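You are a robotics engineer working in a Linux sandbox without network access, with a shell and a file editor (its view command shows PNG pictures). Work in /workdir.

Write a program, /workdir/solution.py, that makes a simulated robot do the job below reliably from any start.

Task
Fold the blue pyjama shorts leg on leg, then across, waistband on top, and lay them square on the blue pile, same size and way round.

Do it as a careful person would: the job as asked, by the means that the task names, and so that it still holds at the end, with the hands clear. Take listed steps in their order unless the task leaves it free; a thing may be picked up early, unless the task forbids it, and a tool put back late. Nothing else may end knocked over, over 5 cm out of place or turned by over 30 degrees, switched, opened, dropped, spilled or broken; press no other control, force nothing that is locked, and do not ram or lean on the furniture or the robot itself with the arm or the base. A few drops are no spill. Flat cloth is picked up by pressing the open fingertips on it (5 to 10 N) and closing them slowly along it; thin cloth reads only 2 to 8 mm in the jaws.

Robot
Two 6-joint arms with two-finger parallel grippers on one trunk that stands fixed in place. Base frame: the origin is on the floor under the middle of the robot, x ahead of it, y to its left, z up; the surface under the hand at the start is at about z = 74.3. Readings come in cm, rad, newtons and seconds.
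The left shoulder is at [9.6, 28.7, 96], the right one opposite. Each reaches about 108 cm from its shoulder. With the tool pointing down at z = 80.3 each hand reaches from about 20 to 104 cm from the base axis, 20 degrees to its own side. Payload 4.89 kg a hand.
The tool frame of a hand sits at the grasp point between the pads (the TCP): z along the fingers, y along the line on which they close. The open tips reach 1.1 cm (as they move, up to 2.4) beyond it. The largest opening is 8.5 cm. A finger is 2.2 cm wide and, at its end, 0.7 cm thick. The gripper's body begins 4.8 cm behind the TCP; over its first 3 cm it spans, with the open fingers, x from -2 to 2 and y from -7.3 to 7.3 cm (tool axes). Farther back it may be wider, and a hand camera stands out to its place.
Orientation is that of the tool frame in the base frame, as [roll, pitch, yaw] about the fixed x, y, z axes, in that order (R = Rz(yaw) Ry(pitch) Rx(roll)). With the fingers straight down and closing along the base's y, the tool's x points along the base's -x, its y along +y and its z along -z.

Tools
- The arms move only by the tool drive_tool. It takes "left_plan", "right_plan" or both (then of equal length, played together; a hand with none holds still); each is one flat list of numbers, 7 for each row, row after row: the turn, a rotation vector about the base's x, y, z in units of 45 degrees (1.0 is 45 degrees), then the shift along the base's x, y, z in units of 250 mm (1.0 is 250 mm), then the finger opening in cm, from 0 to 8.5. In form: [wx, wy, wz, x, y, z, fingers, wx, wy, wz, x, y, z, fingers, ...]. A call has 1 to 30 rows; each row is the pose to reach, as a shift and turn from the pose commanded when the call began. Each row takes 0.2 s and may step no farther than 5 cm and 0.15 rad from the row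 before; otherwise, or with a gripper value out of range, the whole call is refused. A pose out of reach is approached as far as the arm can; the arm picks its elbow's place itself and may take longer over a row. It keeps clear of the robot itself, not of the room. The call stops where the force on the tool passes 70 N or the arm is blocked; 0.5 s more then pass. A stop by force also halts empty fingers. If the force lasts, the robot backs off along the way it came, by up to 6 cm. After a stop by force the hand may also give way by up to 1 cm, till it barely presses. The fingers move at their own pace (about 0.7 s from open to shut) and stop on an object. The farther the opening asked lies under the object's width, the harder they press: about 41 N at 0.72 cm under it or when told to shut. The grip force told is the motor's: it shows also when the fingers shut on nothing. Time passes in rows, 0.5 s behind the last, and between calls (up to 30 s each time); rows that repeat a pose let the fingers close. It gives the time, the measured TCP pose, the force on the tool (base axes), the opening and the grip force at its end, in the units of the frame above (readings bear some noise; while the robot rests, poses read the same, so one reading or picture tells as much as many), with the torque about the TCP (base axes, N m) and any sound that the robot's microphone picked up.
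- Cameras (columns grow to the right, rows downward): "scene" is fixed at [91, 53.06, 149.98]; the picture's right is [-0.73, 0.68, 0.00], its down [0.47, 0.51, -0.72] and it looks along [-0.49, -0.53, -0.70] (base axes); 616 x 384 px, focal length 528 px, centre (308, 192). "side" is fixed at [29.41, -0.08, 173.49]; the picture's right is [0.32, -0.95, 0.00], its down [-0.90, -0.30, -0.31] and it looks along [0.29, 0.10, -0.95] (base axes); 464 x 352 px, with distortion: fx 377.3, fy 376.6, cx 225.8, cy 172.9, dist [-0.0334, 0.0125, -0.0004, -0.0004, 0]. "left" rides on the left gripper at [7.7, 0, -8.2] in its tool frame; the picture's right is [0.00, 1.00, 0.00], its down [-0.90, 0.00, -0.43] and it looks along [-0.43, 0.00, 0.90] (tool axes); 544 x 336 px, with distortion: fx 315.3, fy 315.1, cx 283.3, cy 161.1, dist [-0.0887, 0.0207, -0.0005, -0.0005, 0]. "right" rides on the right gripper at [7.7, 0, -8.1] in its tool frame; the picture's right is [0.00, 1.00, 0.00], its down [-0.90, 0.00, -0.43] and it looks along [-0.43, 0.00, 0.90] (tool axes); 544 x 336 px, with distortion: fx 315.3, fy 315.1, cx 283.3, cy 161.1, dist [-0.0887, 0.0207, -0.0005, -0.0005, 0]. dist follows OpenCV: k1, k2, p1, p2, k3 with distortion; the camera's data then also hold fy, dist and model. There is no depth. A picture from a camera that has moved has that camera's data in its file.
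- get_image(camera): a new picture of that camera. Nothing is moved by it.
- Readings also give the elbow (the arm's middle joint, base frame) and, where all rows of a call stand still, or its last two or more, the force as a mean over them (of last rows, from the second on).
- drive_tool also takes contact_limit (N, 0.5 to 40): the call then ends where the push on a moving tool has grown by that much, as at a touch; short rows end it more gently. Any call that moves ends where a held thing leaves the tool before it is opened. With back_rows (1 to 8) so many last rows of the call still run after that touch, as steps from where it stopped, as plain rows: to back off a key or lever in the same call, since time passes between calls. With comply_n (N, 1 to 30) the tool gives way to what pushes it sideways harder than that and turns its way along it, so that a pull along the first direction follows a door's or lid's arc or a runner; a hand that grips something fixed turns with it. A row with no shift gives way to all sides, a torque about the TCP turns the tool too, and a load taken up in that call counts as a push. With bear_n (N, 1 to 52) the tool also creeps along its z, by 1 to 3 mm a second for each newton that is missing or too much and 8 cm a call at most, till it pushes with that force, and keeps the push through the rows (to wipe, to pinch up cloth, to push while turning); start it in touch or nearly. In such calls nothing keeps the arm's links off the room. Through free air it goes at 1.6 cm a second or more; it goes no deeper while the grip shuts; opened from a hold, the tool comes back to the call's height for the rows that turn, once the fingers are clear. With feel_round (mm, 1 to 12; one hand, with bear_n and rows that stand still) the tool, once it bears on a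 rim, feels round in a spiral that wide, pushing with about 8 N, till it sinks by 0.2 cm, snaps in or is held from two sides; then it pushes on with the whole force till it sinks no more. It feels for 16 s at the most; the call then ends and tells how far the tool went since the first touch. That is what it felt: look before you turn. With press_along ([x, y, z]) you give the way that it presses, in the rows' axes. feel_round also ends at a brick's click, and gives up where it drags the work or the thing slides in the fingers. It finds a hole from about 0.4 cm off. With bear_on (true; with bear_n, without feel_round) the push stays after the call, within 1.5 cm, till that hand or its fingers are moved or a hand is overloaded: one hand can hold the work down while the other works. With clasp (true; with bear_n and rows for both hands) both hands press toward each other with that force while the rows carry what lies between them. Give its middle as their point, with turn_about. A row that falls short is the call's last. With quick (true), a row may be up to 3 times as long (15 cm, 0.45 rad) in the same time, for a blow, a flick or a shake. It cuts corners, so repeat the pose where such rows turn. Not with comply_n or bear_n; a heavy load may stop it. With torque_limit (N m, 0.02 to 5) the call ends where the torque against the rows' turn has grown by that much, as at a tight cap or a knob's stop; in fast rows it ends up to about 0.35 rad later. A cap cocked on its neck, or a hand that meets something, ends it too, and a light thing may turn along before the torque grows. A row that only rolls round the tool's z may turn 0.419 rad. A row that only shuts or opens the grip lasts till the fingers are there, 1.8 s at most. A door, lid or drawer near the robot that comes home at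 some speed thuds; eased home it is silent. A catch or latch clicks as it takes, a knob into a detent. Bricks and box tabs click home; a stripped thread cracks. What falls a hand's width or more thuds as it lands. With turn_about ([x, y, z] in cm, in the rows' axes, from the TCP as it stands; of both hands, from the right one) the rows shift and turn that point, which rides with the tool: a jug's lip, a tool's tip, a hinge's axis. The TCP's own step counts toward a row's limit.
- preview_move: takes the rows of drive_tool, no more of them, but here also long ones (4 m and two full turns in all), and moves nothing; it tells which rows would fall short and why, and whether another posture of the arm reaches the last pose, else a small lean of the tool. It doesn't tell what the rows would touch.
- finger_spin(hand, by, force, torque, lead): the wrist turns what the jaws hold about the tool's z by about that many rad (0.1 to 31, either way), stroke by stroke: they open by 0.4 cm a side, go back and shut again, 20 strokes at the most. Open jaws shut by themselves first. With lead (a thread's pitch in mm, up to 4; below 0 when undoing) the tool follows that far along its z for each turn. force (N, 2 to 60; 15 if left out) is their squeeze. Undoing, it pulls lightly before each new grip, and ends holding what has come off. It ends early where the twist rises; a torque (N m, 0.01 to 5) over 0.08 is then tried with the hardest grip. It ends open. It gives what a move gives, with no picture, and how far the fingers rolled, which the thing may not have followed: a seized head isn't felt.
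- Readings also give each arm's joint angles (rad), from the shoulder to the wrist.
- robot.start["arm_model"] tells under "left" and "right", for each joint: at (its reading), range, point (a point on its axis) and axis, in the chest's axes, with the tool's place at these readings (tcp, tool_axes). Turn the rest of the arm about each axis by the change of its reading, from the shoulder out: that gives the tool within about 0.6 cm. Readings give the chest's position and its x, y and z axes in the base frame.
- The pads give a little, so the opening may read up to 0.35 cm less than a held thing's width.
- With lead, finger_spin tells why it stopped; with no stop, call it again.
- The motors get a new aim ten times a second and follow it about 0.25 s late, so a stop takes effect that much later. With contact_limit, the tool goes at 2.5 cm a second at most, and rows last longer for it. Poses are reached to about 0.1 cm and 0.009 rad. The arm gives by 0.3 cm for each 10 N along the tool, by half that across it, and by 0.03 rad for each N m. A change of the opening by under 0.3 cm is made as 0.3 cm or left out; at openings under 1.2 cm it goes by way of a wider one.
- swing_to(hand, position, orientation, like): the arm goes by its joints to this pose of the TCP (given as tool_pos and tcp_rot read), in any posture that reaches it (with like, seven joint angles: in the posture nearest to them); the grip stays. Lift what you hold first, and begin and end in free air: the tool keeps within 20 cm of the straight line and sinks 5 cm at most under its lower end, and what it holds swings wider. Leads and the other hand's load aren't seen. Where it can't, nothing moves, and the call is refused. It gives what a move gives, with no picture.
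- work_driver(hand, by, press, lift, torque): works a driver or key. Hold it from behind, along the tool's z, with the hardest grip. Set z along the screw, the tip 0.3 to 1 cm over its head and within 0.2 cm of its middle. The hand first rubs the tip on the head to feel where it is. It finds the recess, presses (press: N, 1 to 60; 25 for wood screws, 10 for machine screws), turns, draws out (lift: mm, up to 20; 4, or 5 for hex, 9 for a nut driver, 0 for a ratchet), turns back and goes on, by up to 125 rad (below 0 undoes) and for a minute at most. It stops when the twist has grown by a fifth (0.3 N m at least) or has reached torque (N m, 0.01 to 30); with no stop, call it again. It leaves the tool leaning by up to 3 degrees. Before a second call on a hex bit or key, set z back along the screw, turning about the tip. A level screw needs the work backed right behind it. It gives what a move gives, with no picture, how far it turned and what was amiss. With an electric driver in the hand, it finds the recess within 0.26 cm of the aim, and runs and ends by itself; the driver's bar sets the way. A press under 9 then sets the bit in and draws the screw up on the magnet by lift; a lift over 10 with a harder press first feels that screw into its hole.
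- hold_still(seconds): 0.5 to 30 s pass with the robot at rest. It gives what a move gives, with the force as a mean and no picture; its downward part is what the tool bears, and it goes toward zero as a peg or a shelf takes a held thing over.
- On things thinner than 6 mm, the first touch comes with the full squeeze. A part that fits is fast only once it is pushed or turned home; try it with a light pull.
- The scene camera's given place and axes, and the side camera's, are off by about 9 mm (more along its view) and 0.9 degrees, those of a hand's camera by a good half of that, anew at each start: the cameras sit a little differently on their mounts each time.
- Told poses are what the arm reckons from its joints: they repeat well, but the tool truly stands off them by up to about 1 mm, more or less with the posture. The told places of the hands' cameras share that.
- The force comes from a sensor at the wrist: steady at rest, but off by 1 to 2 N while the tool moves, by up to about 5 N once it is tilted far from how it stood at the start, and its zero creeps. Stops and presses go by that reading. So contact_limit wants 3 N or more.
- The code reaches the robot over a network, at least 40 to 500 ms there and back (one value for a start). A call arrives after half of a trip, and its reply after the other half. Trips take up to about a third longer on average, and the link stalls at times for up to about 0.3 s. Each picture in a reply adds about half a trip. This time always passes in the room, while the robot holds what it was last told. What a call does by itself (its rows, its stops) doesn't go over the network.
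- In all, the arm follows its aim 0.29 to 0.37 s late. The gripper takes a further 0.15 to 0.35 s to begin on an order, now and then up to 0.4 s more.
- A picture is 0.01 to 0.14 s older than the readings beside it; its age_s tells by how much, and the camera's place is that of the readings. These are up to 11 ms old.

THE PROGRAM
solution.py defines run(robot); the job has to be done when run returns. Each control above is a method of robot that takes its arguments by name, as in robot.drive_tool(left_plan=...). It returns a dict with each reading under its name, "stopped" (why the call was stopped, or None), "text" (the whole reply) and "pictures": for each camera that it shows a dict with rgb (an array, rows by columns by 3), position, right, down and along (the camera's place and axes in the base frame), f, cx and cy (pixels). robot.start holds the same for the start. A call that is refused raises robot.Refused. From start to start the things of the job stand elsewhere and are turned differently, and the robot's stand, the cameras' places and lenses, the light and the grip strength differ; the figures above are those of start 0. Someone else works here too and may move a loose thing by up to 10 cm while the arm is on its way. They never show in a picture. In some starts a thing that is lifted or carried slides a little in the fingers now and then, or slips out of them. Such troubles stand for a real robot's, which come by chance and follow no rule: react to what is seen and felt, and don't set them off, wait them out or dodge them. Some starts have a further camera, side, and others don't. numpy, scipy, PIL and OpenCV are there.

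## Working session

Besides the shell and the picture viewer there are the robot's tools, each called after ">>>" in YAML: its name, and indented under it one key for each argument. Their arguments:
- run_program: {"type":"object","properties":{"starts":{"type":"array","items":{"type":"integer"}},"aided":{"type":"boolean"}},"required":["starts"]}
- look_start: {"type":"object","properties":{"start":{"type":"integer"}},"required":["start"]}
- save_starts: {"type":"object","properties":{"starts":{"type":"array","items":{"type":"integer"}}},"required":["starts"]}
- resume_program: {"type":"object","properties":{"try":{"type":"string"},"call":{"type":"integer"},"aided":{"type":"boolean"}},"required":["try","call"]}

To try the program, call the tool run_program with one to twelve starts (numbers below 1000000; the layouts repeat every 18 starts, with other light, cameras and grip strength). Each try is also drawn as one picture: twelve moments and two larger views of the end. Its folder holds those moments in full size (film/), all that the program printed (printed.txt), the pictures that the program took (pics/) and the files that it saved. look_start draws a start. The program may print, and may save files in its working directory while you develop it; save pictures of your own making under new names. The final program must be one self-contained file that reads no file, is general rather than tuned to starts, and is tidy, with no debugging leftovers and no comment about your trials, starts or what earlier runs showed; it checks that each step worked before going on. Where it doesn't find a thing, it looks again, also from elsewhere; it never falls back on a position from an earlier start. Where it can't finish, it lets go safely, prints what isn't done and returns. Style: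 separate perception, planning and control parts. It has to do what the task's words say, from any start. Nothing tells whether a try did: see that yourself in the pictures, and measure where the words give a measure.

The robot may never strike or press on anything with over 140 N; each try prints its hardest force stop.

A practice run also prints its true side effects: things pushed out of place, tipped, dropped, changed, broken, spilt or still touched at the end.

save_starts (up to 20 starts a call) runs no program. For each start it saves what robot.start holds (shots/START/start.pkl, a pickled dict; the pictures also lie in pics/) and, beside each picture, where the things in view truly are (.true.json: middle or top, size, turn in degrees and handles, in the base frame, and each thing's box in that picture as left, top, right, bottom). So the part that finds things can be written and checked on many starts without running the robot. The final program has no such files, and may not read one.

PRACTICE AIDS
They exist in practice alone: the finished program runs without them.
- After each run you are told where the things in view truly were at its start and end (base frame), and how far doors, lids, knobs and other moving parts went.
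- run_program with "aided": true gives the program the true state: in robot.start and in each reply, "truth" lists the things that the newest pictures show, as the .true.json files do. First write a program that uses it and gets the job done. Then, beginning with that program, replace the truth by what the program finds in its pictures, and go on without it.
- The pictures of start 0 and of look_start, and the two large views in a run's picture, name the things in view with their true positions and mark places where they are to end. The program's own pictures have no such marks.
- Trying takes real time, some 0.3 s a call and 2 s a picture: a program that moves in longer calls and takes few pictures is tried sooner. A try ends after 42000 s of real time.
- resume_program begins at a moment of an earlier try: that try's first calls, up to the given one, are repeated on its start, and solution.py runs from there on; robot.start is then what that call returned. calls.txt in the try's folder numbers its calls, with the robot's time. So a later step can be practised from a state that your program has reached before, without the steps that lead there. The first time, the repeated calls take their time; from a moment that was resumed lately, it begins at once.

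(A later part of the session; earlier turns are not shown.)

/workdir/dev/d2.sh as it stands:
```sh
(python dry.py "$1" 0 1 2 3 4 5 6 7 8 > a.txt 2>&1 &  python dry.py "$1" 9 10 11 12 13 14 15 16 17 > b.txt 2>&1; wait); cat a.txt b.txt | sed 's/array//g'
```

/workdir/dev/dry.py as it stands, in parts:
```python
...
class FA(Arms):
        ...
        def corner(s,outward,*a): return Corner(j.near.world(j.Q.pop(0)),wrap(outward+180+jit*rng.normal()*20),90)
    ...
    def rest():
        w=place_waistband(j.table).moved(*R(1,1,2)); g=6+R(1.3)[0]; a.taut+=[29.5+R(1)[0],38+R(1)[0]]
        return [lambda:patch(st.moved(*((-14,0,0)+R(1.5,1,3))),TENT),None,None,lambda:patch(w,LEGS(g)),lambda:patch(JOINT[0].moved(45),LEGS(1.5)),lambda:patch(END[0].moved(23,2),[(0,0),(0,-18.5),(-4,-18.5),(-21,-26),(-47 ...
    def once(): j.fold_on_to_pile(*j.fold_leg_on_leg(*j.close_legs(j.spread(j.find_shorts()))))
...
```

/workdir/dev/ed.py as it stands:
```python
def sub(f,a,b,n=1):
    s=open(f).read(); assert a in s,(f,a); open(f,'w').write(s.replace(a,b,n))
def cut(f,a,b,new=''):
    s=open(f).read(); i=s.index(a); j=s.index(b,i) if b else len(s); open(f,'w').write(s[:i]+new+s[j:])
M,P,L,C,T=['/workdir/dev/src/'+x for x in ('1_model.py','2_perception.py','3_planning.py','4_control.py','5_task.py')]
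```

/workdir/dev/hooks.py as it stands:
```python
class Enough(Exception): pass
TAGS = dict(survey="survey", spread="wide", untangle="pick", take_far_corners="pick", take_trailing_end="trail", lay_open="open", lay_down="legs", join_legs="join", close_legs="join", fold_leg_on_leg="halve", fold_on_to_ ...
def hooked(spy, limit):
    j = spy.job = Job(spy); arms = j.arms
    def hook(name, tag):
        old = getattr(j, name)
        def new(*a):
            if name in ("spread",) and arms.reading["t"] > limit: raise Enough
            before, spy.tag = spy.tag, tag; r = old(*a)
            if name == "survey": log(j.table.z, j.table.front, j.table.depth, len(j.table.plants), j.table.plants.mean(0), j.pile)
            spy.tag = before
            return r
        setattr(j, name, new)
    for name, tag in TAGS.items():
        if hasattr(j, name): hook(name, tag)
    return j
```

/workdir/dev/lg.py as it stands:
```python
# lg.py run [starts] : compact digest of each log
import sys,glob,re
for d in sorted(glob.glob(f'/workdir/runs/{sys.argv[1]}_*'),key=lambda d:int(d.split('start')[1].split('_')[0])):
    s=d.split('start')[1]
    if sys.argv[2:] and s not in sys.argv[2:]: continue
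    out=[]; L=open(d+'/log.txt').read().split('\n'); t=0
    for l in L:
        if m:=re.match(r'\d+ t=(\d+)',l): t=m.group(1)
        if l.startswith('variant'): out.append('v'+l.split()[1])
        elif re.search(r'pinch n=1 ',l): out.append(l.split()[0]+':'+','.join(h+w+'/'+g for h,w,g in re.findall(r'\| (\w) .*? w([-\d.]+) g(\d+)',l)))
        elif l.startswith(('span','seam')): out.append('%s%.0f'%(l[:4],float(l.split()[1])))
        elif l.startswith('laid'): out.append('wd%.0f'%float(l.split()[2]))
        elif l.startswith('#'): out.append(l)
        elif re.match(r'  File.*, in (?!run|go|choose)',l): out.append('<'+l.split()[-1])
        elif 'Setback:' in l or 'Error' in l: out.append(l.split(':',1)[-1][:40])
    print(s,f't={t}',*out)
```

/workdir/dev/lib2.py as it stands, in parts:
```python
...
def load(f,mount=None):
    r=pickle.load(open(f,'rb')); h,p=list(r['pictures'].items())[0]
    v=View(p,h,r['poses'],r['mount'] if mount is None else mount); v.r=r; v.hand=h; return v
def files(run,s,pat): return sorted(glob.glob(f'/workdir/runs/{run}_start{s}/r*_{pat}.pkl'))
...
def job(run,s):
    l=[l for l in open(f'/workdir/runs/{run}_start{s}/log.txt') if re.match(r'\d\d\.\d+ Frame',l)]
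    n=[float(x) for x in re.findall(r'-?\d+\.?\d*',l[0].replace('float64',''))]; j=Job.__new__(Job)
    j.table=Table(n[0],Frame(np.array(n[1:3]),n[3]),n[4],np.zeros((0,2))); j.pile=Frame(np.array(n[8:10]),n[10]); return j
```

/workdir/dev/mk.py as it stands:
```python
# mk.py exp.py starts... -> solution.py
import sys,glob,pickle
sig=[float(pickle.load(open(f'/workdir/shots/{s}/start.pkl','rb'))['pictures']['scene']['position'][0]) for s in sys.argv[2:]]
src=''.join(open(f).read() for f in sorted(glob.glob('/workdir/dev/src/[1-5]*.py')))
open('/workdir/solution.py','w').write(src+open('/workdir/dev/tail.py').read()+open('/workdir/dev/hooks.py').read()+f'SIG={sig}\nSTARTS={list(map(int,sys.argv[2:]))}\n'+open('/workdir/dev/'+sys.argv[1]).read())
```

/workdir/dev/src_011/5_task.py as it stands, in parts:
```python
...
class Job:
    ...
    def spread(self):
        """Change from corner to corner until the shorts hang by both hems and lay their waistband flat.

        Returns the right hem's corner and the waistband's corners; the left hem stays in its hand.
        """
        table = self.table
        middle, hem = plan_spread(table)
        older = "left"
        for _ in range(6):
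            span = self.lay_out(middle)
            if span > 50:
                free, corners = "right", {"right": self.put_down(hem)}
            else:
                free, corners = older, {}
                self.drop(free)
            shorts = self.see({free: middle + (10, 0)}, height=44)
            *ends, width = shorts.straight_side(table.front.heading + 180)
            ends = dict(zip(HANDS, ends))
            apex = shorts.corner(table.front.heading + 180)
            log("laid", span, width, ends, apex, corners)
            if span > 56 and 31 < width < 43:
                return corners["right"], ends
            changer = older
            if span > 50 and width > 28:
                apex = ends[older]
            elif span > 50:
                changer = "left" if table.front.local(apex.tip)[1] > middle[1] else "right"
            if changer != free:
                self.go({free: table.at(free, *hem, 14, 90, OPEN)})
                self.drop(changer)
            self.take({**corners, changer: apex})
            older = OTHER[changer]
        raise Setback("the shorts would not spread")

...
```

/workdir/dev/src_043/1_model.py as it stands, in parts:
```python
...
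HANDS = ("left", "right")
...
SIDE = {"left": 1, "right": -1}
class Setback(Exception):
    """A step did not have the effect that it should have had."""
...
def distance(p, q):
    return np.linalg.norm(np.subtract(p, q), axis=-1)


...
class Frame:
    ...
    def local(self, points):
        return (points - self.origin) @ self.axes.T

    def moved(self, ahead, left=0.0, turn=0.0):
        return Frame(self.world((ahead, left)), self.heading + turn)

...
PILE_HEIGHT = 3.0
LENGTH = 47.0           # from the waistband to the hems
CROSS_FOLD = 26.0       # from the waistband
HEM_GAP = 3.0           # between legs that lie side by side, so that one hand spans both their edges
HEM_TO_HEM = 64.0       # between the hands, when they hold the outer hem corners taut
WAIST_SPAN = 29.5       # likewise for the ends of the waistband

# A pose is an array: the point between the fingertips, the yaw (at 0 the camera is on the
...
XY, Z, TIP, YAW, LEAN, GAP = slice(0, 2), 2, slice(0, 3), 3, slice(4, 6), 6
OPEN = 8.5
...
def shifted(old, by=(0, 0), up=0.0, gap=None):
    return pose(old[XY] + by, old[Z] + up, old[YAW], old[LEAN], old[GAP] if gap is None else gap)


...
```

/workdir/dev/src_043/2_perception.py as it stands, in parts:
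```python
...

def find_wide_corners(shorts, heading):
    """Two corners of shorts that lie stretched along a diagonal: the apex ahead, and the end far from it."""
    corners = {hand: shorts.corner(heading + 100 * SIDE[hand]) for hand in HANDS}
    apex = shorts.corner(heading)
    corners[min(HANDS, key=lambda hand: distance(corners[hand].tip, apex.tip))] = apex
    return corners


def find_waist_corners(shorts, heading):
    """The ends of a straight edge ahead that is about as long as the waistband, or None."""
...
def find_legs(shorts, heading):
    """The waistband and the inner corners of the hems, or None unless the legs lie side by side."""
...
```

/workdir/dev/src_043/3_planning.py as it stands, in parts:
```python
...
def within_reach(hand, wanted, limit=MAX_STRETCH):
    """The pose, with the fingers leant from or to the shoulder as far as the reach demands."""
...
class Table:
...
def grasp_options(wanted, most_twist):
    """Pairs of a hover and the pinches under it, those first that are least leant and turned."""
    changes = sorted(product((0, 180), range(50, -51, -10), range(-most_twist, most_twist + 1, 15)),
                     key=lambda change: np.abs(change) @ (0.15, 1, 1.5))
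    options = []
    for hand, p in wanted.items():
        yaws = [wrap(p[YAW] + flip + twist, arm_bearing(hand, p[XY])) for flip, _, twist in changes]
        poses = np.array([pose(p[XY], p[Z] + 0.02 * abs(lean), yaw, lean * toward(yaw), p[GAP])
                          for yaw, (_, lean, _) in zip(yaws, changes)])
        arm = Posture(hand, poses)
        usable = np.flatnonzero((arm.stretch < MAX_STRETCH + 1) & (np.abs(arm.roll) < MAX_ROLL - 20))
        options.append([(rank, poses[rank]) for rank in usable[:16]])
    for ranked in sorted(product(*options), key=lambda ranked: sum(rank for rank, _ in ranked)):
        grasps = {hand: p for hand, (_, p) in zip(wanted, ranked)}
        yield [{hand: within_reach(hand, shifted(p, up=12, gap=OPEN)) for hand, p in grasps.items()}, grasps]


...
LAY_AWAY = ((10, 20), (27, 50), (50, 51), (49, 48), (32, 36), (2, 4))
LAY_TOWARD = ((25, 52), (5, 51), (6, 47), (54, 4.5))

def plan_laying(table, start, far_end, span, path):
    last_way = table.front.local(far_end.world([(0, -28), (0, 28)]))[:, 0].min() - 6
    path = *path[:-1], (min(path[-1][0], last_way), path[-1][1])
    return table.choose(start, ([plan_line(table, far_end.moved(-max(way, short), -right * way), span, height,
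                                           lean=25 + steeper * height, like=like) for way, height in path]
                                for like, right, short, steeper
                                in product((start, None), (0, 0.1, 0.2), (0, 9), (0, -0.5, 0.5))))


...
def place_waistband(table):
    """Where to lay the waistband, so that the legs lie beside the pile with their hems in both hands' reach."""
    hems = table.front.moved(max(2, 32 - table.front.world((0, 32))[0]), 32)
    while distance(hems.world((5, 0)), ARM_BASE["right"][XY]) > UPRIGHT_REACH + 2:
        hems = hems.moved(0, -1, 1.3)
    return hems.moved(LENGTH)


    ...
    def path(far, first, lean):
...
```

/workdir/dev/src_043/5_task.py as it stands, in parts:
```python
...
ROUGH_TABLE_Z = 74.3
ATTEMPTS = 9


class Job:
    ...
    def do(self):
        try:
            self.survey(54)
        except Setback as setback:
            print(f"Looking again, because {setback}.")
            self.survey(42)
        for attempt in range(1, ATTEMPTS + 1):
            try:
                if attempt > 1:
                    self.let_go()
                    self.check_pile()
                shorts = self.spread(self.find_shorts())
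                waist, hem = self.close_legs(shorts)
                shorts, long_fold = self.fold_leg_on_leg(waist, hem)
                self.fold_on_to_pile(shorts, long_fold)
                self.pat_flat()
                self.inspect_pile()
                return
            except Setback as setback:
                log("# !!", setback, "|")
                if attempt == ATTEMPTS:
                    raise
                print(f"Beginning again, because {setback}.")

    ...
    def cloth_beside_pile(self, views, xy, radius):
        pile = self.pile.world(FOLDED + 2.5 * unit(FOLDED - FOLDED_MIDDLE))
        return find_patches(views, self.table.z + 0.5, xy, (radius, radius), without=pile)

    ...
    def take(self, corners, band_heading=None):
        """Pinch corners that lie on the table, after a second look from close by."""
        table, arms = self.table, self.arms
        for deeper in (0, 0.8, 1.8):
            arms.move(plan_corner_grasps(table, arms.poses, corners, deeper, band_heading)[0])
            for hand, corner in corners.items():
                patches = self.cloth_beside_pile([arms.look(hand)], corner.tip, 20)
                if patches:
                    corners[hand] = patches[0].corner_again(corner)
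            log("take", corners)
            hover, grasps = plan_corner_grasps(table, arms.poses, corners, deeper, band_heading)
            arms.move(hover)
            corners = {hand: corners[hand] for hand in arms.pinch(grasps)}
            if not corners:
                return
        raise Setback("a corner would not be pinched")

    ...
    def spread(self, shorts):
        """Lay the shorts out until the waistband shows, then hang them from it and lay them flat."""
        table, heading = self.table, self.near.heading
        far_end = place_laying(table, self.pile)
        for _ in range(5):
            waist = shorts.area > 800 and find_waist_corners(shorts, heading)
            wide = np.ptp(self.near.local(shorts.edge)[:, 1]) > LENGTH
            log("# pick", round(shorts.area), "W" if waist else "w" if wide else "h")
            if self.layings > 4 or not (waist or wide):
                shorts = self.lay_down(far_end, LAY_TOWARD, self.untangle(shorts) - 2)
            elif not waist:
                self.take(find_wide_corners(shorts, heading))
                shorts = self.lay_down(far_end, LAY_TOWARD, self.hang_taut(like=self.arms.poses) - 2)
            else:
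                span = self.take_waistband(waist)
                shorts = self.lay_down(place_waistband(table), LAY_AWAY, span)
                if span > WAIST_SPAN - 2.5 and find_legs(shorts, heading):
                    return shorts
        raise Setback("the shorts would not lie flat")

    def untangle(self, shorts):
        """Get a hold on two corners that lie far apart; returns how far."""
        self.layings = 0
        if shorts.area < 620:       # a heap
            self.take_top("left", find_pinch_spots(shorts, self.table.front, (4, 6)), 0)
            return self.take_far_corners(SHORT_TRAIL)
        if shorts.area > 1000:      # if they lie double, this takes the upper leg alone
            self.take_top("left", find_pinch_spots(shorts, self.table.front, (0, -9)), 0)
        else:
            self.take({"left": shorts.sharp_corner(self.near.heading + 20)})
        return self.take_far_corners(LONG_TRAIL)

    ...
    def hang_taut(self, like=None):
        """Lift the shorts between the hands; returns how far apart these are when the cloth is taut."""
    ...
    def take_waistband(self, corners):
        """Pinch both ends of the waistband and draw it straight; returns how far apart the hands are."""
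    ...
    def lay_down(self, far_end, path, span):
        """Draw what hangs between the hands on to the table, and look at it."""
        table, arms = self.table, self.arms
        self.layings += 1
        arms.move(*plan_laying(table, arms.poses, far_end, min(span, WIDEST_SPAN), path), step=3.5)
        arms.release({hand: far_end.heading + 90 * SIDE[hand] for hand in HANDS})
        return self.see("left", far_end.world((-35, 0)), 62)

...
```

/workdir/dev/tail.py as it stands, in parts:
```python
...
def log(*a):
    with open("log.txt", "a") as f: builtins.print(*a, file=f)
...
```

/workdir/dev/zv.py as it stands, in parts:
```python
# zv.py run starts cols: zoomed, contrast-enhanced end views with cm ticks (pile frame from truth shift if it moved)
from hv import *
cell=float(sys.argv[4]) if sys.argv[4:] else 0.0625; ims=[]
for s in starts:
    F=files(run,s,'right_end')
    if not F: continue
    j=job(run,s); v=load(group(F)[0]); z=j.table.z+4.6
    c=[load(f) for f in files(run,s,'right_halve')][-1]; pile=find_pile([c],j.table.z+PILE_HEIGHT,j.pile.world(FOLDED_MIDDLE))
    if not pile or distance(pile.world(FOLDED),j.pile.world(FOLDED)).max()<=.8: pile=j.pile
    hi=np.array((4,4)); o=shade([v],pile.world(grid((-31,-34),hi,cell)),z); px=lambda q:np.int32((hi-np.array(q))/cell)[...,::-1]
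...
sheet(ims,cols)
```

View /workdir/dev/m.jpg

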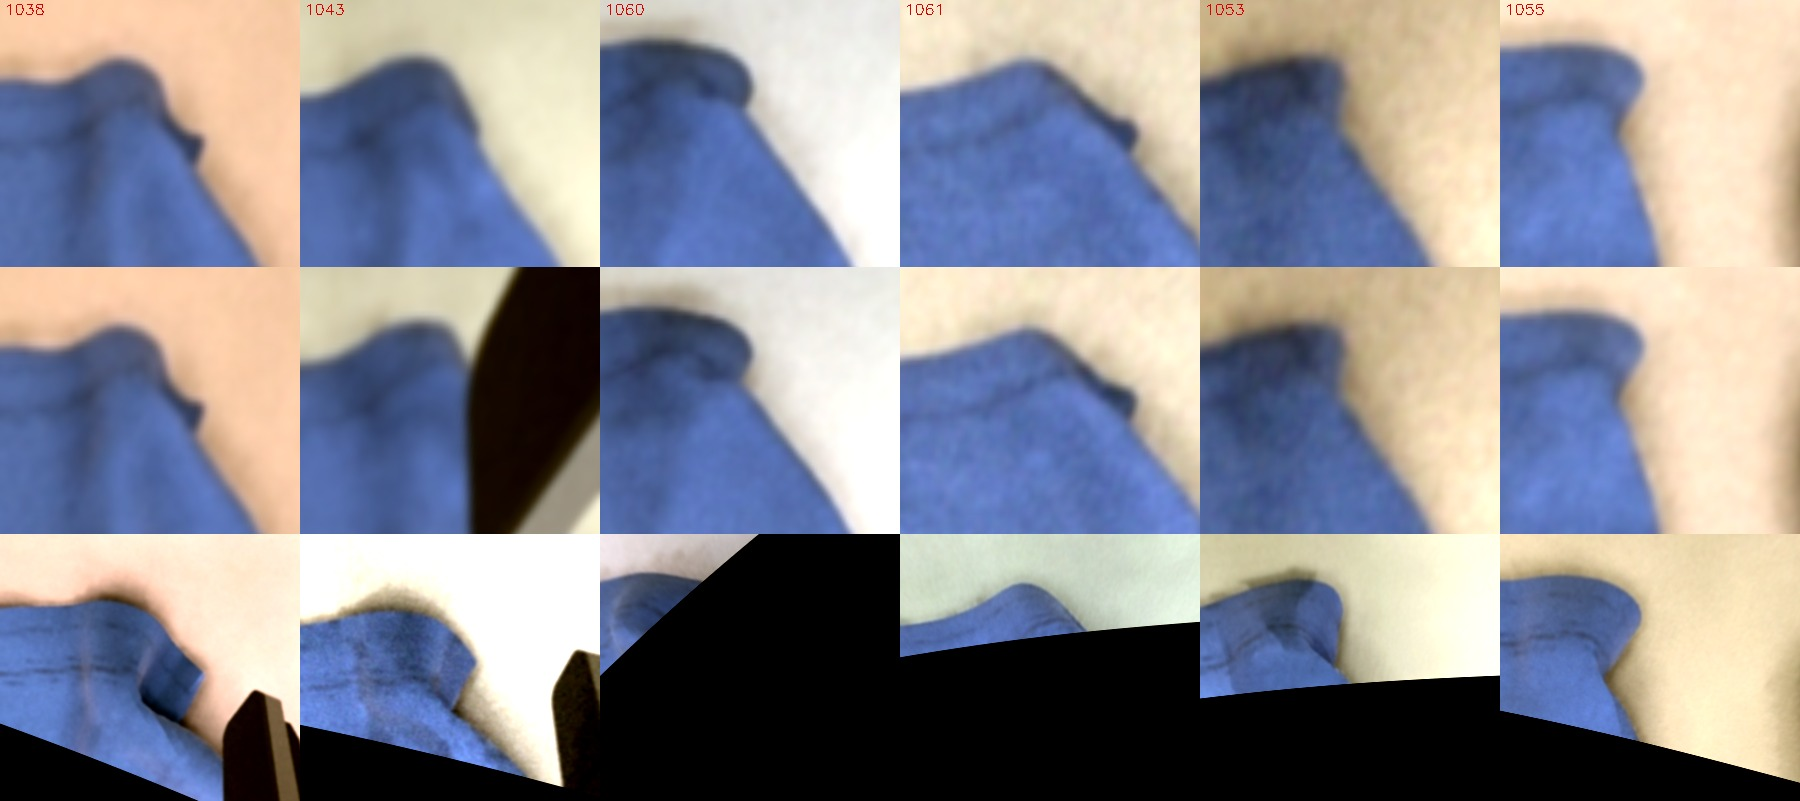

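```bash
cd /workdir/dev; python - <<'E'
from ed import *
sub(L,"LAY_TOWARD = ((25, 52), (5, 51), (6, 47), (54, 4.5))","LAY_TOWARD = ((25, 52), (5, 51), (6, 47), (42, 24), (54, 4.5))")
sub(L,"    path = *path[:-1], (min(path[-1][0], last_way), path[-1][1])\n","    path = [(min(way, last_way) if height < 30 else way, height) for way, height in path]\n")
sub(L,'''        yield [{hand: within_reach(hand, shifted(p, up=12, gap=OPEN)) for hand, p in grasps.items()}, grasps]''',
'''        hover = {hand: within_reach(hand, shifted(p, -0.2 * p[LEAN], up=12, gap=OPEN)) for hand, p in grasps.items()}
        yield [hover, grasps]''')
sub(M,'''HEM_TO_HEM = 64.0       # between the hands, when they hold the outer hem corners taut
WAIST_SPAN = 29.5       # likewise for the ends of the waistband
''','''HEM_TO_HEM = 64.0       # between the hands, when they hold the outer hem corners taut
WAIST_SPAN = 29.5       # likewise for the ends of the waistband
''')
sub(M,'''LENGTH = 47.0 ''','''WAIST_WIDTH = 35.5
LENGTH = 47.0 ''')
cut(T,"        for _ in range(5):\n            waist = shorts.area","    def untangle",'''        for _ in range(6):
            self.layings += 1
            waist = shorts.area > 800 and find_waist_corners(shorts, heading)
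            wide = np.ptp(self.near.local(shorts.edge)[:, 1]) > LENGTH
            log("# pick", round(shorts.area), f"W{distance(*(c.tip for c in waist.values())):.1f}" if waist else "w" if wide else "h")
            if self.layings > 4 or not (waist or wide):
                shorts = self.lay_down(far_end, LAY_TOWARD, self.untangle(shorts) - 2)
            elif waist and distance(waist["left"].tip, waist["right"].tip) > WAIST_WIDTH - 2:
                span = self.take_waistband(waist)
                shorts = self.lay_down(place_waistband(table), LAY_AWAY, span)
                if span > WAIST_SPAN - 2.5 and find_legs(shorts, heading):
                    return shorts
            else:
                self.take((find_hem_corners if waist else find_wide_corners)(shorts, heading))
                shorts = self.lay_down(far_end, LAY_TOWARD, self.hang_taut(like=self.arms.poses) - 2)
        raise Setback("the shorts would not lie flat")

''')
sub(T,'''        table, arms = self.table, self.arms
        self.layings += 1
''','''        table, arms = self.table, self.arms
''')
sub(P,'''def find_wide_corners(''','''def find_hem_corners(shorts, heading):
    """The outer corners of the hems, of shorts whose waistband lies ahead."""
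    return {hand: shorts.corner(heading + 130 * SIDE[hand]) for hand in HANDS}


def find_wide_corners(''')
sub(T,"ATTEMPTS = 9\n","ATTEMPTS = 14\nPATIENCE = 2400     # seconds after which no further attempt is begun\n")
sub(T,"if attempt == ATTEMPTS:",'if attempt == ATTEMPTS or self.arms.reading["t"] > PATIENCE:')
sub('dry.py',"st.moved(*((-14,0,0)+R(1.5,1,3)))","st.moved(*((-13,0,0)+R(2,1,4)))")
E
cat > t29.py <<'E'
from lib2 import *
import lib2; lib2.log=lambda *a:None
for d in sorted(glob.glob('/workdir/runs/043_*')):
    s=d.split('start')[1]; j=job('043',s); o=[]
    for f in sorted(files('043',s,'left_legs')+files('043',s,'left_join')):
        v=load(f); p=j.cloth_beside_pile([v],v.eye[:2],70)[0]
        if not p.whole: continue
        w=find_waist_corners(p,j.table.front.heading); h=find_hem_corners(p,j.table.front.heading)
        o.append(f"{os.path.basename(f)[1:4]}:"+(f"{distance(*(c.tip for c in w.values())):.1f}" if w else '-')+f"/{distance(*(c.tip for c in h.values())):.0f}({h['left'].angle:.0f},{h['right'].angle:.0f})")
    print(s,*o)
E
python t29.py; timeout 500 bash d2.sh '[1,2]' | cut -c1-200 | grep -v "ok .*)$"
```

```text
1044 084:35.7/59(90,99) 116:33.5/49(102,94)
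1046 089:36.1/59(103,86) 108:32.4/54(87,106) 119:34.5/51(83,103)
1048 085:34.4/61(98,95) 104:32.8/52(137,107)
1049 086:36.2/58(97,86) 106:32.2/53(93,108) 116:33.0/50(94,113)
1051 084:34.9/57(88,96) 104:32.0/49(99,118) 114:33.7/47(96,112)
1053 086:36.5/57(87,71) 106:31.5/45(93,89) 116:31.7/46(95,92)
1054 126:34.3/46(88,121)
1055 087:35.9/60(87,87) 107:30.7/51(106,92) 120:31.6/49(103,96)
1056 121:33.5/47(86,149) 133:34.2/46(86,150)
1059 086:35.9/57(65,67) 120:35.0/49(100,94)
1060
1061 107:-/44(101,112) 137:-/39(93,115) 224:34.1/61(97,98)
16 2 FAIL the arms have no room for the next move [49. 35.] 2 ('left', 21, 60) (([ 4. , -3.1]),) 234 ['spread', 'untangle', 'take_far_corners', 'take_trailing_end'] none
```

```bash
cd /workdir/dev; cat > e21.py <<'E'
def go(spy):
    j = hooked(spy, 520)
    k = int(spy.start["pictures"]["scene"]["position"][0] * 100) % 5
    if k < 2:
        old, count = j.take_waistband, [0]
        def fake(c):
            span = old(c); count[0] += 1
            if count[0] == 1: log("# FORCED"); return min(span, 26.9)
            return span
        j.take_waistband = fake
    j.do()
    log("# DONE")
E
python mk.py e21.py && cp -r src src_044
```

```text
(no output)
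```

>>> run_program:
  starts: [1078,1096,1114,1079,1097,1115,1074,1066,1045,1047,1050,1057]

```text
start 1078: the program ran to its end; ended at 318 s after 174 calls; force stops 0; side effects: none; picture: runs/044_start1078/film.png
truly, at the start (base frame, cm): blue pyjama shorts middle [60.5, 29.5, 76.2], its own corners (two of the hem, then the upper outer ends) [[63.9, 36.9, 73.7], [63.2, 19.3, 73.7], [60.1, 30.7, 75.7], [63.2, 31.4, 76.4]], the middle of its top edge [65.2, 36.3, 76.0], 21% lying open; folded pyjama shorts middle [70.8, -6.1, 76.0], turned -104.0 degrees; folded pyjama shorts middle [69.5, -4.9, 74.3], turned -106.0 degrees
truly, at the end (base frame, cm): blue pyjama shorts middle [69.8, -3.9, 77.8], its own corners (two of the hem, then the upper outer ends) [[73.9, -20.9, 78.1], [72.6, -21.5, 77.6], [82.6, -11.6, 78.2], [83.6, -12.0, 77.0]], the middle of its top edge [86.8, 4.6, 77.2], 30% lying open; folded pyjama shorts middle [70.8, -6.1, 76.0], turned -104.0 degrees; folded pyjama shorts middle [69.5, -4.9, 74.3], turned -106.0 degrees

start 1096: the program ran to its end; ended at 932 s after 449 calls; force stops 0; side effects: none; picture: runs/044_start1096/film.png
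truly, at the start (base frame, cm): blue pyjama shorts middle [60.5, 29.6, 76.2], its own corners (two of the hem, then the upper outer ends) [[63.9, 36.9, 73.7], [63.2, 19.3, 73.7], [60.1, 30.7, 75.7], [63.2, 31.4, 76.4]], the middle of its top edge [65.2, 36.3, 76.0], 21% lying open; folded pyjama shorts middle [70.8, -6.0, 76.0], turned -104.0 degrees; folded pyjama shorts middle [69.5, -4.8, 74.3], turned -106.0 degrees
truly, at the end (base frame, cm): blue pyjama shorts middle [69.8, -3.8, 77.9], its own corners (two of the hem, then the upper outer ends) [[73.2, -20.4, 76.9], [77.6, -17.5, 77.6], [81.8, -12.5, 76.9], [81.5, -11.4, 79.2]], the middle of its top edge [87.3, 3.8, 80.2], 30% lying open; folded pyjama shorts middle [70.8, -6.0, 76.0], turned -104.0 degrees; folded pyjama shorts middle [69.5, -4.8, 74.3], turned -106.0 degrees
Beginning again, because there is no cloth in the right hand.
Beginning again, because the legs do not lie side by side.
Beginning again, because the arms have no room for the next move.
Beginning again, because the arms have no room for the next move.
Beginning again, because the arms have no room for the next move.

start 1114: the program ran to its end; ended at 632 s after 348 calls; force stops 0; side effects: none; picture: runs/044_start1114/film.png
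truly, at the start (base frame, cm): blue pyjama shorts middle [60.5, 29.5, 76.2], its own corners (two of the hem, then the upper outer ends) [[63.9, 36.9, 73.7], [63.2, 19.3, 73.7], [60.1, 30.7, 75.7], [63.2, 31.4, 76.4]], the middle of its top edge [65.2, 36.3, 76.0], 21% lying open; folded pyjama shorts middle [70.8, -6.1, 76.0], turned -104.0 degrees; folded pyjama shorts middle [69.5, -4.9, 74.3], turned -106.0 degrees
truly, at the end (base frame, cm): blue pyjama shorts middle [54.0, 50.3, 75.2], its own corners (two of the hem, then the upper outer ends) [[47.6, 17.6, 74.2], [48.6, 73.6, 74.0], [65.0, 58.9, 77.5], [74.5, 37.7, 74.6]], the middle of its top edge [71.8, 56.0, 74.1], 52% lying open; folded pyjama shorts middle [70.8, -6.1, 76.0], turned -104.0 degrees; folded pyjama shorts middle [69.5, -4.9, 74.3], turned -106.0 degrees
Beginning again, because the arms have no room for the next move.
Beginning again, because the arms have no room for the next move.
Beginning again, because the arms have no room for the next move.
Beginning again, because the arms have no room for the next move.
Beginning again, because the arms have no room for the next move.
Beginning again, because the arms have no room for the next move.
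Beginning again, because the arms have no room for the next move.
Beginning again, because the arms have no room for the next move.
Beginning again, because the arms have no room for the next move.
Beginning again, because the arms have no room for the next move.
Beginning again, because the arms have no room for the next move.
Enough()

start 1079: the program ran to its end; ended at 409 s after 217 calls; force stops 0; side effects: none; picture: runs/044_start1079/film.png
truly, at the start (base frame, cm): blue pyjama shorts middle [74.1, 1.3, 76.8], its own corners (two of the hem, then the upper outer ends) [[78.1, 8.3, 74.3], [75.7, -9.2, 74.3], [73.8, 2.4, 76.2], [76.9, 2.8, 76.9]], the middle of its top edge [79.3, 7.6, 76.6], 21% lying open; folded pyjama shorts middle [80.2, -40.3, 76.6], turned -98.0 degrees; folded pyjama shorts middle [78.2, -39.8, 74.9], turned -101.0 degrees
truly, at the end (base frame, cm): blue pyjama shorts middle [77.9, -37.9, 78.4], its own corners (two of the hem, then the upper outer ends) [[84.2, -54.2, 77.5], [80.8, -51.7, 77.9], [91.5, -43.3, 79.1], [90.9, -44.1, 77.6]], the middle of its top edge [94.3, -27.4, 78.1], 30% lying open; folded pyjama shorts middle [80.2, -40.3, 76.6], turned -98.0 degrees; folded pyjama shorts middle [78.2, -39.8, 74.9], turned -101.0 degrees

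start 1097: the program ran to its end; ended at 409 s after 225 calls; force stops 0; side effects: none; picture: runs/044_start1097/film.png
truly, at the start (base frame, cm): blue pyjama shorts middle [74.1, 1.3, 76.8], its own corners (two of the hem, then the upper outer ends) [[78.1, 8.3, 74.3], [75.7, -9.2, 74.3], [73.8, 2.4, 76.2], [76.9, 2.9, 76.9]], the middle of its top edge [79.3, 7.6, 76.6], 21% lying open; folded pyjama shorts middle [80.2, -40.3, 76.6], turned -98.0 degrees; folded pyjama shorts middle [78.2, -39.8, 74.9], turned -101.0 degrees
truly, at the end (base frame, cm): blue pyjama shorts middle [78.2, -37.9, 78.4], its own corners (two of the hem, then the upper outer ends) [[84.0, -53.4, 77.5], [78.5, -51.8, 78.2], [92.3, -42.6, 79.7], [92.7, -43.1, 77.5]], the middle of its top edge [94.0, -27.4, 77.7], 30% lying open; folded pyjama shorts middle [80.2, -40.3, 76.6], turned -98.0 degrees; folded pyjama shorts middle [78.2, -39.8, 74.9], turned -101.0 degrees
Beginning again, because the legs do not lie side by side.

start 1115: the program ran to its end; ended at 714 s after 380 calls; force stops 0; side effects: none; picture: runs/044_start1115/film.png
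truly, at the start (base frame, cm): blue pyjama shorts middle [74.1, 1.3, 76.8], its own corners (two of the hem, then the upper outer ends) [[78.1, 8.3, 74.3], [75.7, -9.2, 74.3], [73.8, 2.4, 76.2], [76.9, 2.8, 76.9]], the middle of its top edge [79.3, 7.6, 76.6], 21% lying open; folded pyjama shorts middle [80.2, -40.3, 76.6], turned -98.0 degrees; folded pyjama shorts middle [78.2, -39.8, 74.9], turned -101.0 degrees
truly, at the end (base frame, cm): blue pyjama shorts middle [77.4, -37.6, 78.6], its own corners (two of the hem, then the upper outer ends) [[83.7, -53.2, 79.1], [80.6, -51.5, 77.9], [90.4, -41.1, 79.0], [90.0, -41.2, 78.4]], the middle of its top edge [92.0, -27.1, 78.0], 28% lying open; folded pyjama shorts middle [79.7, -40.4, 76.6], turned -98.0 degrees; folded pyjama shorts middle [78.0, -39.9, 74.9], turned -101.0 degrees
Beginning again, because leg does not lie neatly on leg.

start 1074: the program ran to its end; ended at 381 s after 180 calls; force stops 0; side effects: none; picture: runs/044_start1074/film.png
truly, at the start (base frame, cm): blue pyjama shorts middle [72.2, 4.9, 76.2], its own corners (two of the hem, then the upper outer ends) [[76.2, 11.9, 73.7], [73.9, -5.6, 73.7], [71.9, 6.0, 75.7], [75.0, 6.4, 76.4]], the middle of its top edge [77.4, 11.2, 76.0], 21% lying open; folded pyjama shorts middle [81.1, -31.4, 76.0], turned -84.0 degrees; folded pyjama shorts middle [79.2, -31.8, 74.4], turned -87.0 degrees
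truly, at the end (base frame, cm): blue pyjama shorts middle [79.2, -30.1, 77.8], its own corners (two of the hem, then the upper outer ends) [[89.9, -43.1, 77.6], [85.9, -45.9, 78.0], [94.2, -32.3, 78.4], [94.2, -33.1, 76.9]], the middle of its top edge [92.0, -15.9, 77.0], 31% lying open; folded pyjama shorts middle [81.1, -31.4, 76.0], turned -84.0 degrees; folded pyjama shorts middle [79.2, -31.8, 74.4], turned -87.0 degrees

start 1066: the program ran to its end; ended at 354 s after 176 calls; force stops 0; side effects: none; picture: runs/044_start1066/film.png
truly, at the start (base frame, cm): blue pyjama shorts middle [72.8, 13.1, 76.6], its own corners (two of the hem, then the upper outer ends) [[75.2, 20.8, 74.1], [76.9, 3.3, 74.1], [72.3, 14.1, 76.1], [75.2, 15.3, 76.8]], the middle of its top edge [76.5, 20.5, 76.4], 21% lying open; folded pyjama shorts middle [81.9, -30.1, 76.4], turned -74.0 degrees; folded pyjama shorts middle [79.8, -29.6, 74.8], turned -77.0 degrees
truly, at the end (base frame, cm): blue pyjama shorts middle [79.9, -29.2, 78.1], its own corners (two of the hem, then the upper outer ends) [[90.5, -42.8, 77.7], [87.9, -41.4, 77.4], [95.4, -28.1, 79.3], [95.7, -28.4, 77.8]], the middle of its top edge [90.3, -11.4, 77.9], 31% lying open; folded pyjama shorts middle [81.9, -30.1, 76.4], turned -74.0 degrees; folded pyjama shorts middle [79.8, -29.6, 74.8], turned -77.0 degrees

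start 1045: the program ran to its end; ended at 314 s after 178 calls; force stops 0; side effects: none; picture: runs/044_start1045/film.png
truly, at the start (base frame, cm): blue pyjama shorts middle [50.6, 8.8, 77.1], its own corners (two of the hem, then the upper outer ends) [[52.7, 16.6, 74.6], [55.0, -0.9, 74.6], [50.0, 9.8, 76.6], [52.9, 11.0, 77.3]], the middle of its top edge [54.0, 16.2, 76.9], 21% lying open; folded pyjama shorts middle [59.5, -31.2, 76.9], turned -112.0 degrees; folded pyjama shorts middle [58.8, -29.5, 75.2], turned -115.0 degrees
truly, at the end (base frame, cm): blue pyjama shorts middle [59.0, -28.0, 78.7], its own corners (two of the hem, then the upper outer ends) [[62.0, -44.3, 79.9], [60.6, -46.0, 78.5], [70.0, -37.7, 79.1], [70.4, -36.9, 78.0]], the middle of its top edge [76.5, -21.0, 78.3], 30% lying open; folded pyjama shorts middle [59.5, -31.2, 76.9], turned -112.0 degrees; folded pyjama shorts middle [58.8, -29.5, 75.2], turned -115.0 degrees

start 1047: the program ran to its end; ended at 357 s after 190 calls; force stops 0; side effects: none; picture: runs/044_start1047/film.png
truly, at the start (base frame, cm): blue pyjama shorts middle [63.8, 2.7, 76.5], its own corners (two of the hem, then the upper outer ends) [[66.2, 10.4, 74.0], [67.8, -7.2, 74.0], [63.3, 3.7, 76.0], [66.2, 4.8, 76.7]], the middle of its top edge [67.6, 10.0, 76.3], 21% lying open; folded pyjama shorts middle [67.3, -39.3, 76.3], turned -88.0 degrees; folded pyjama shorts middle [65.3, -39.2, 74.6], turned -91.0 degrees
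truly, at the end (base frame, cm): blue pyjama shorts middle [65.7, -38.0, 78.1], its own corners (two of the hem, then the upper outer ends) [[75.7, -52.8, 76.6], [73.0, -53.1, 77.2], [79.2, -42.5, 80.0], [80.2, -41.6, 77.2]], the middle of its top edge [79.7, -25.5, 78.2], 31% lying open; folded pyjama shorts middle [66.9, -39.3, 76.3], turned -88.0 degrees; folded pyjama shorts middle [65.3, -39.2, 74.6], turned -91.0 degrees

start 1050: the program ran to its end; ended at 369 s after 199 calls; force stops 0; side effects: none; picture: runs/044_start1050/film.png
truly, at the start (base frame, cm): blue pyjama shorts middle [67.6, -5.0, 75.7], its own corners (two of the hem, then the upper outer ends) [[71.8, 1.9, 73.2], [69.1, -15.5, 73.2], [67.3, -3.9, 75.1], [70.5, -3.5, 75.8]], the middle of its top edge [73.0, 1.2, 75.5], 21% lying open; folded pyjama shorts middle [74.5, -47.4, 75.5], turned -77.0 degrees; folded pyjama shorts middle [72.6, -47.0, 73.8], turned -80.0 degrees
truly, at the end (base frame, cm): blue pyjama shorts middle [72.7, -46.5, 77.2], its own corners (two of the hem, then the upper outer ends) [[84.1, -60.3, 77.5], [78.8, -59.5, 76.5], [87.8, -47.6, 78.8], [88.9, -47.3, 76.2]], the middle of its top edge [85.0, -33.5, 76.7], 31% lying open; folded pyjama shorts middle [74.5, -47.4, 75.5], turned -77.0 degrees; folded pyjama shorts middle [72.6, -47.0, 73.8], turned -80.0 degrees

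start 1057: the program ran to its end; ended at 475 s after 229 calls; force stops 0; side effects: none; picture: runs/044_start1057/film.png
truly, at the start (base frame, cm): blue pyjama shorts middle [43.0, 5.4, 75.8], its own corners (two of the hem, then the upper outer ends) [[45.9, 13.0, 73.3], [46.4, -4.6, 73.3], [42.6, 6.5, 75.3], [45.6, 7.4, 76.0]], the middle of its top edge [47.2, 12.5, 75.6], 21% lying open; folded pyjama shorts middle [49.0, -33.8, 75.6], turned -83.0 degrees; folded pyjama shorts middle [47.2, -33.7, 73.9], turned -86.0 degrees
truly, at the end (base frame, cm): blue pyjama shorts middle [47.0, -32.6, 77.3], its own corners (two of the hem, then the upper outer ends) [[56.8, -47.2, 77.7], [52.0, -46.2, 77.5], [61.3, -36.6, 78.3], [62.1, -35.7, 76.7]], the middle of its top edge [60.5, -20.5, 77.4], 30% lying open; folded pyjama shorts middle [49.0, -33.8, 75.6], turned -83.0 degrees; folded pyjama shorts middle [47.2, -33.7, 73.9], turned -86.0 degrees
```

```bash
cd /workdir/dev; python lg.py 044 | sed -E 's/[0-9]+:[lr][0-9.]+\/[0-9]+(,r[0-9.]+\/[0-9]+)? //g; s/# pile [0-9.]+ //g; s/the arms have no room for the next move/NOROOM/g; s/(# legs [-0-9. ]+)\1/\1/g; s/# //g' | cut -c1-1200; python zv.py 044 1045,1047,1050,1057,1066,1074,1078,1079,1096,1097,1115 4 0.1
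```

```text
1045 t=314 pick 527 h span41 span63 pick 1873 W36.5 span30 legs 2041 -47 8.4 tips 0.5 10.5 [ 3. 34.] legs 2046 -47 2.4 tips -0.1 3.0 [ 3. 34.] halving left -2 40 span40 halved 1209 46.5 -0.1 18.9 29.2 0.06 ahead [ 3.9 -2.8] beyond [-0.6  0.8  0.6 -0.4] DONE
1047 t=356 pick 516 h span42 span62 pick 1907 W36.2 span30 legs 2004 -44 9.0 tips -0.5 13.1 [ 4. 32.] legs 2030 -46 1.8 tips 1.1 0.7 [ 5. 31.] legs 2025 -46 3.2 tips -0.9 4.1 [ 4. 32.] halving left -1 0 span38 halved 1182 45.6 -0.3 19.0 28.8 0.11 ahead [ 3.9 -3.4] beyond [-0.7 -0.4  0.7  0.4] DONE
1050 t=369 pick 513 h span43 span63 pick 1863 W36.3 span30 FORCED pick 1875 W34.4 span29 legs 1798 -46 9.2 tips -0.6 10.0 [ 4. 30.] legs 1819 -46 3.8 tips 0.2 3.8 [ 4. 30.] halving left 3 20 span38 halved 1146 45.4 -0.0 18.2 28.4 0.1 ahead [-0.  -2.7] beyond [ 0.6 -0.2  0.7  0.4] DONE
1057 t=474 pick 516 h span41 span65 pick 1903 W36.1 span30 FORCED pick 2057 W32.6 span64 pick 1876 W34.8 span29 legs 2006 -45 8.2 tips 1.3 11.7 [11. 33.] legs 2049 -46 2.2 tips 0.3 3.2 [11. 33.] halving left -2 20 span39 halved 1171 45.4 -0.3 18.7 28.5 0.06 ahead [ 3.9 -3.1] beyond [-0.5 -0.3  0.7 -0.3] DONE
1066 t=353 pick 525 h span42 span65 pick 1725 W35.5 span29 legs 1927 -39 7.4 tips -1.7 8.8 [ 4. 31.] legs 1930 -41 3.2 tips -0.0 3.8 [ 4. 30.] halving left 31 0 span38 halved 1153 45.1 -0.1 18.9 28.4 0.11 ahead [ 4.  -3.9] beyond [0.4 0.4 0.7 0.4] DONE
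1074 t=380 pick 511 h span45 span64 pick 1791 W36.7 span29 legs 1994 -44 8.2 tips 0.1 9.6 [ 5. 31.] legs 2080 -45 3.0 tips 0.1 3.4 [ 5. 32.] halving left 19 0 span39 halved 1152 45.3 0.3 18.7 28.8 0.09 ahead [ 4.  -3.5] beyond [-0.5 -0.   0.6  0.2] DONE
1078 t=318 pick 518 h span42 span65 pick 1586 W36.4 span30 legs 1708 -42 8.4 tips -0.8 11.9 [ 0. 28.] legs 1782 -41 1.6 tips 0.3 3.6 [ 1. 27.] halving left 7 60 span37 halved 1148 46.4 -0.5 18.2 27.4 0.06 ahead [ 4.  -3.4] beyond [ 0.1 -0.4  0.7 -0.6] DONE
1079 t=409 pick 521 h span42 span64 pick 1874 W35.9 span29 FORCED pick 2051 W33.5 span27 pick 2043 W33.8 span28 legs 1856 -46 8.4 tips -0.3 9.8 [ 3. 32.] legs 1890 -46 3.2 tips 0.4 4.1 [ 3. 31.] halving left 20 0 span38 halved 1171 45.9 -0.3 19.0 29.3 0.04 ahead [-4.2  0.3] beyond [-0.5  0.3  1.  -0.6] DONE
1096 t=931 pick 520 h span43 span63 pick 1656 W36.0 !! there is no cloth in the right hand | pick 612 h span45 span66 pick 1653 W34.8 span29 legs 1912 -43 6.2 tips 0.3 12.8 [-3. 31.] legs 1867 -44 0.2 !! the legs do not lie side by side | pick 1873 W34.8 !! NOROOM | pick 1872 W35.0 !! NOROOM | pick 1876 W34.9 !! NOROOM | pick 1876 W34.8 span41 span42 span43 span59 pick 1141 w span66 pick 1563 W36.0 span30 legs 1950 -41 4.8 tips -2.5 7.3 [ 1. 28.] legs 1960 -41 2.4 tips -1.0 4.5 [ 1. 27.] legs 1968 -42 2.0 tips -0.5 3.5 [ 1. 27.] halving left 8 60 span38 halved 1168 46.5 1.0 17.2 30.1 0.08 ahead [ 4.  -3.2] beyond [ 0.8 -0.6  0.5 -0.5] DONE
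1097 t=408 pick 522 h span43 span64 pick 1891 W36.7 span30 legs 1994 -45 7.0 tips 0.1 11.9 [ 5. 32.] legs 2079 -46 0.4 !! the legs do not lie side by side | pick 2087 W35.8 span28 legs 2017 -45 4.2 tips 1.3 7.0 [ 3. 33.] legs 2049 -45 1.6 tips 0.4 2.6 [ 4. 33.] halving left 20 20 span39 halved 1113 45.5 -0.2 18.3 27.4 0.08 ahead [-4.6 -0.7] beyond [ 0.2  0.4  1.1 -0.5] DONE
1114 t=632 pick 505 h span43 span64 pick 1619 W35.7 !! NOROOM | pick 1638 W36.0 !! NOROOM | pick 1640 W36.1 !! NOROOM | pick 1628 W36.1 !! NOROOM | pick 1629 W36.1 !! NOROOM | pick 684 h span36 span54 span63 pick 1524 W34.0 !! NOROOM | pick 1536 W34.1 !! NOROOM | pick 1539 W34.2 !! NOROOM | pick 1537 W34.2 !! NOROOM | pick 1533 W34.2 !! NOROOM | pick 653 h span38 span57 pick 1220 w !! NOROOM | <do <new
1115 t=714 pick 521 h span45 span65 pick 1771 W35.9 span29 legs 1895 -44 6.0 tips 0.2 10.0 [ 5. 28.] legs 1912 -44 3.8 tips 1.9 9.6 [ 7. 20.] legs 1906 -44 2.4 tips 0.4 4.4 [ 6. 28.] halving left 16 20 span37 halved 1118 45.6 -0.3 18.1 27.1 0.09 !! leg does not lie neatly on leg | pick 1113 h span54 span43 span60 pick 1146 w span62 pick 1267 W27.9 span61 pick 1229 W34.2 span28 legs 1826 -45 3.2 tips 2.1 5.3 [ 5. 30.] legs 1839 -45 1.4 tips 0.8 3.5 [ 4. 30.] halving left 13 20 span37 halved 1112 45.7 -0.7 16.6 27.4 0.05 ahead [-4.6 -0.8] beyond [-1.3  0.6  1.6 -0.5] DONE
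```

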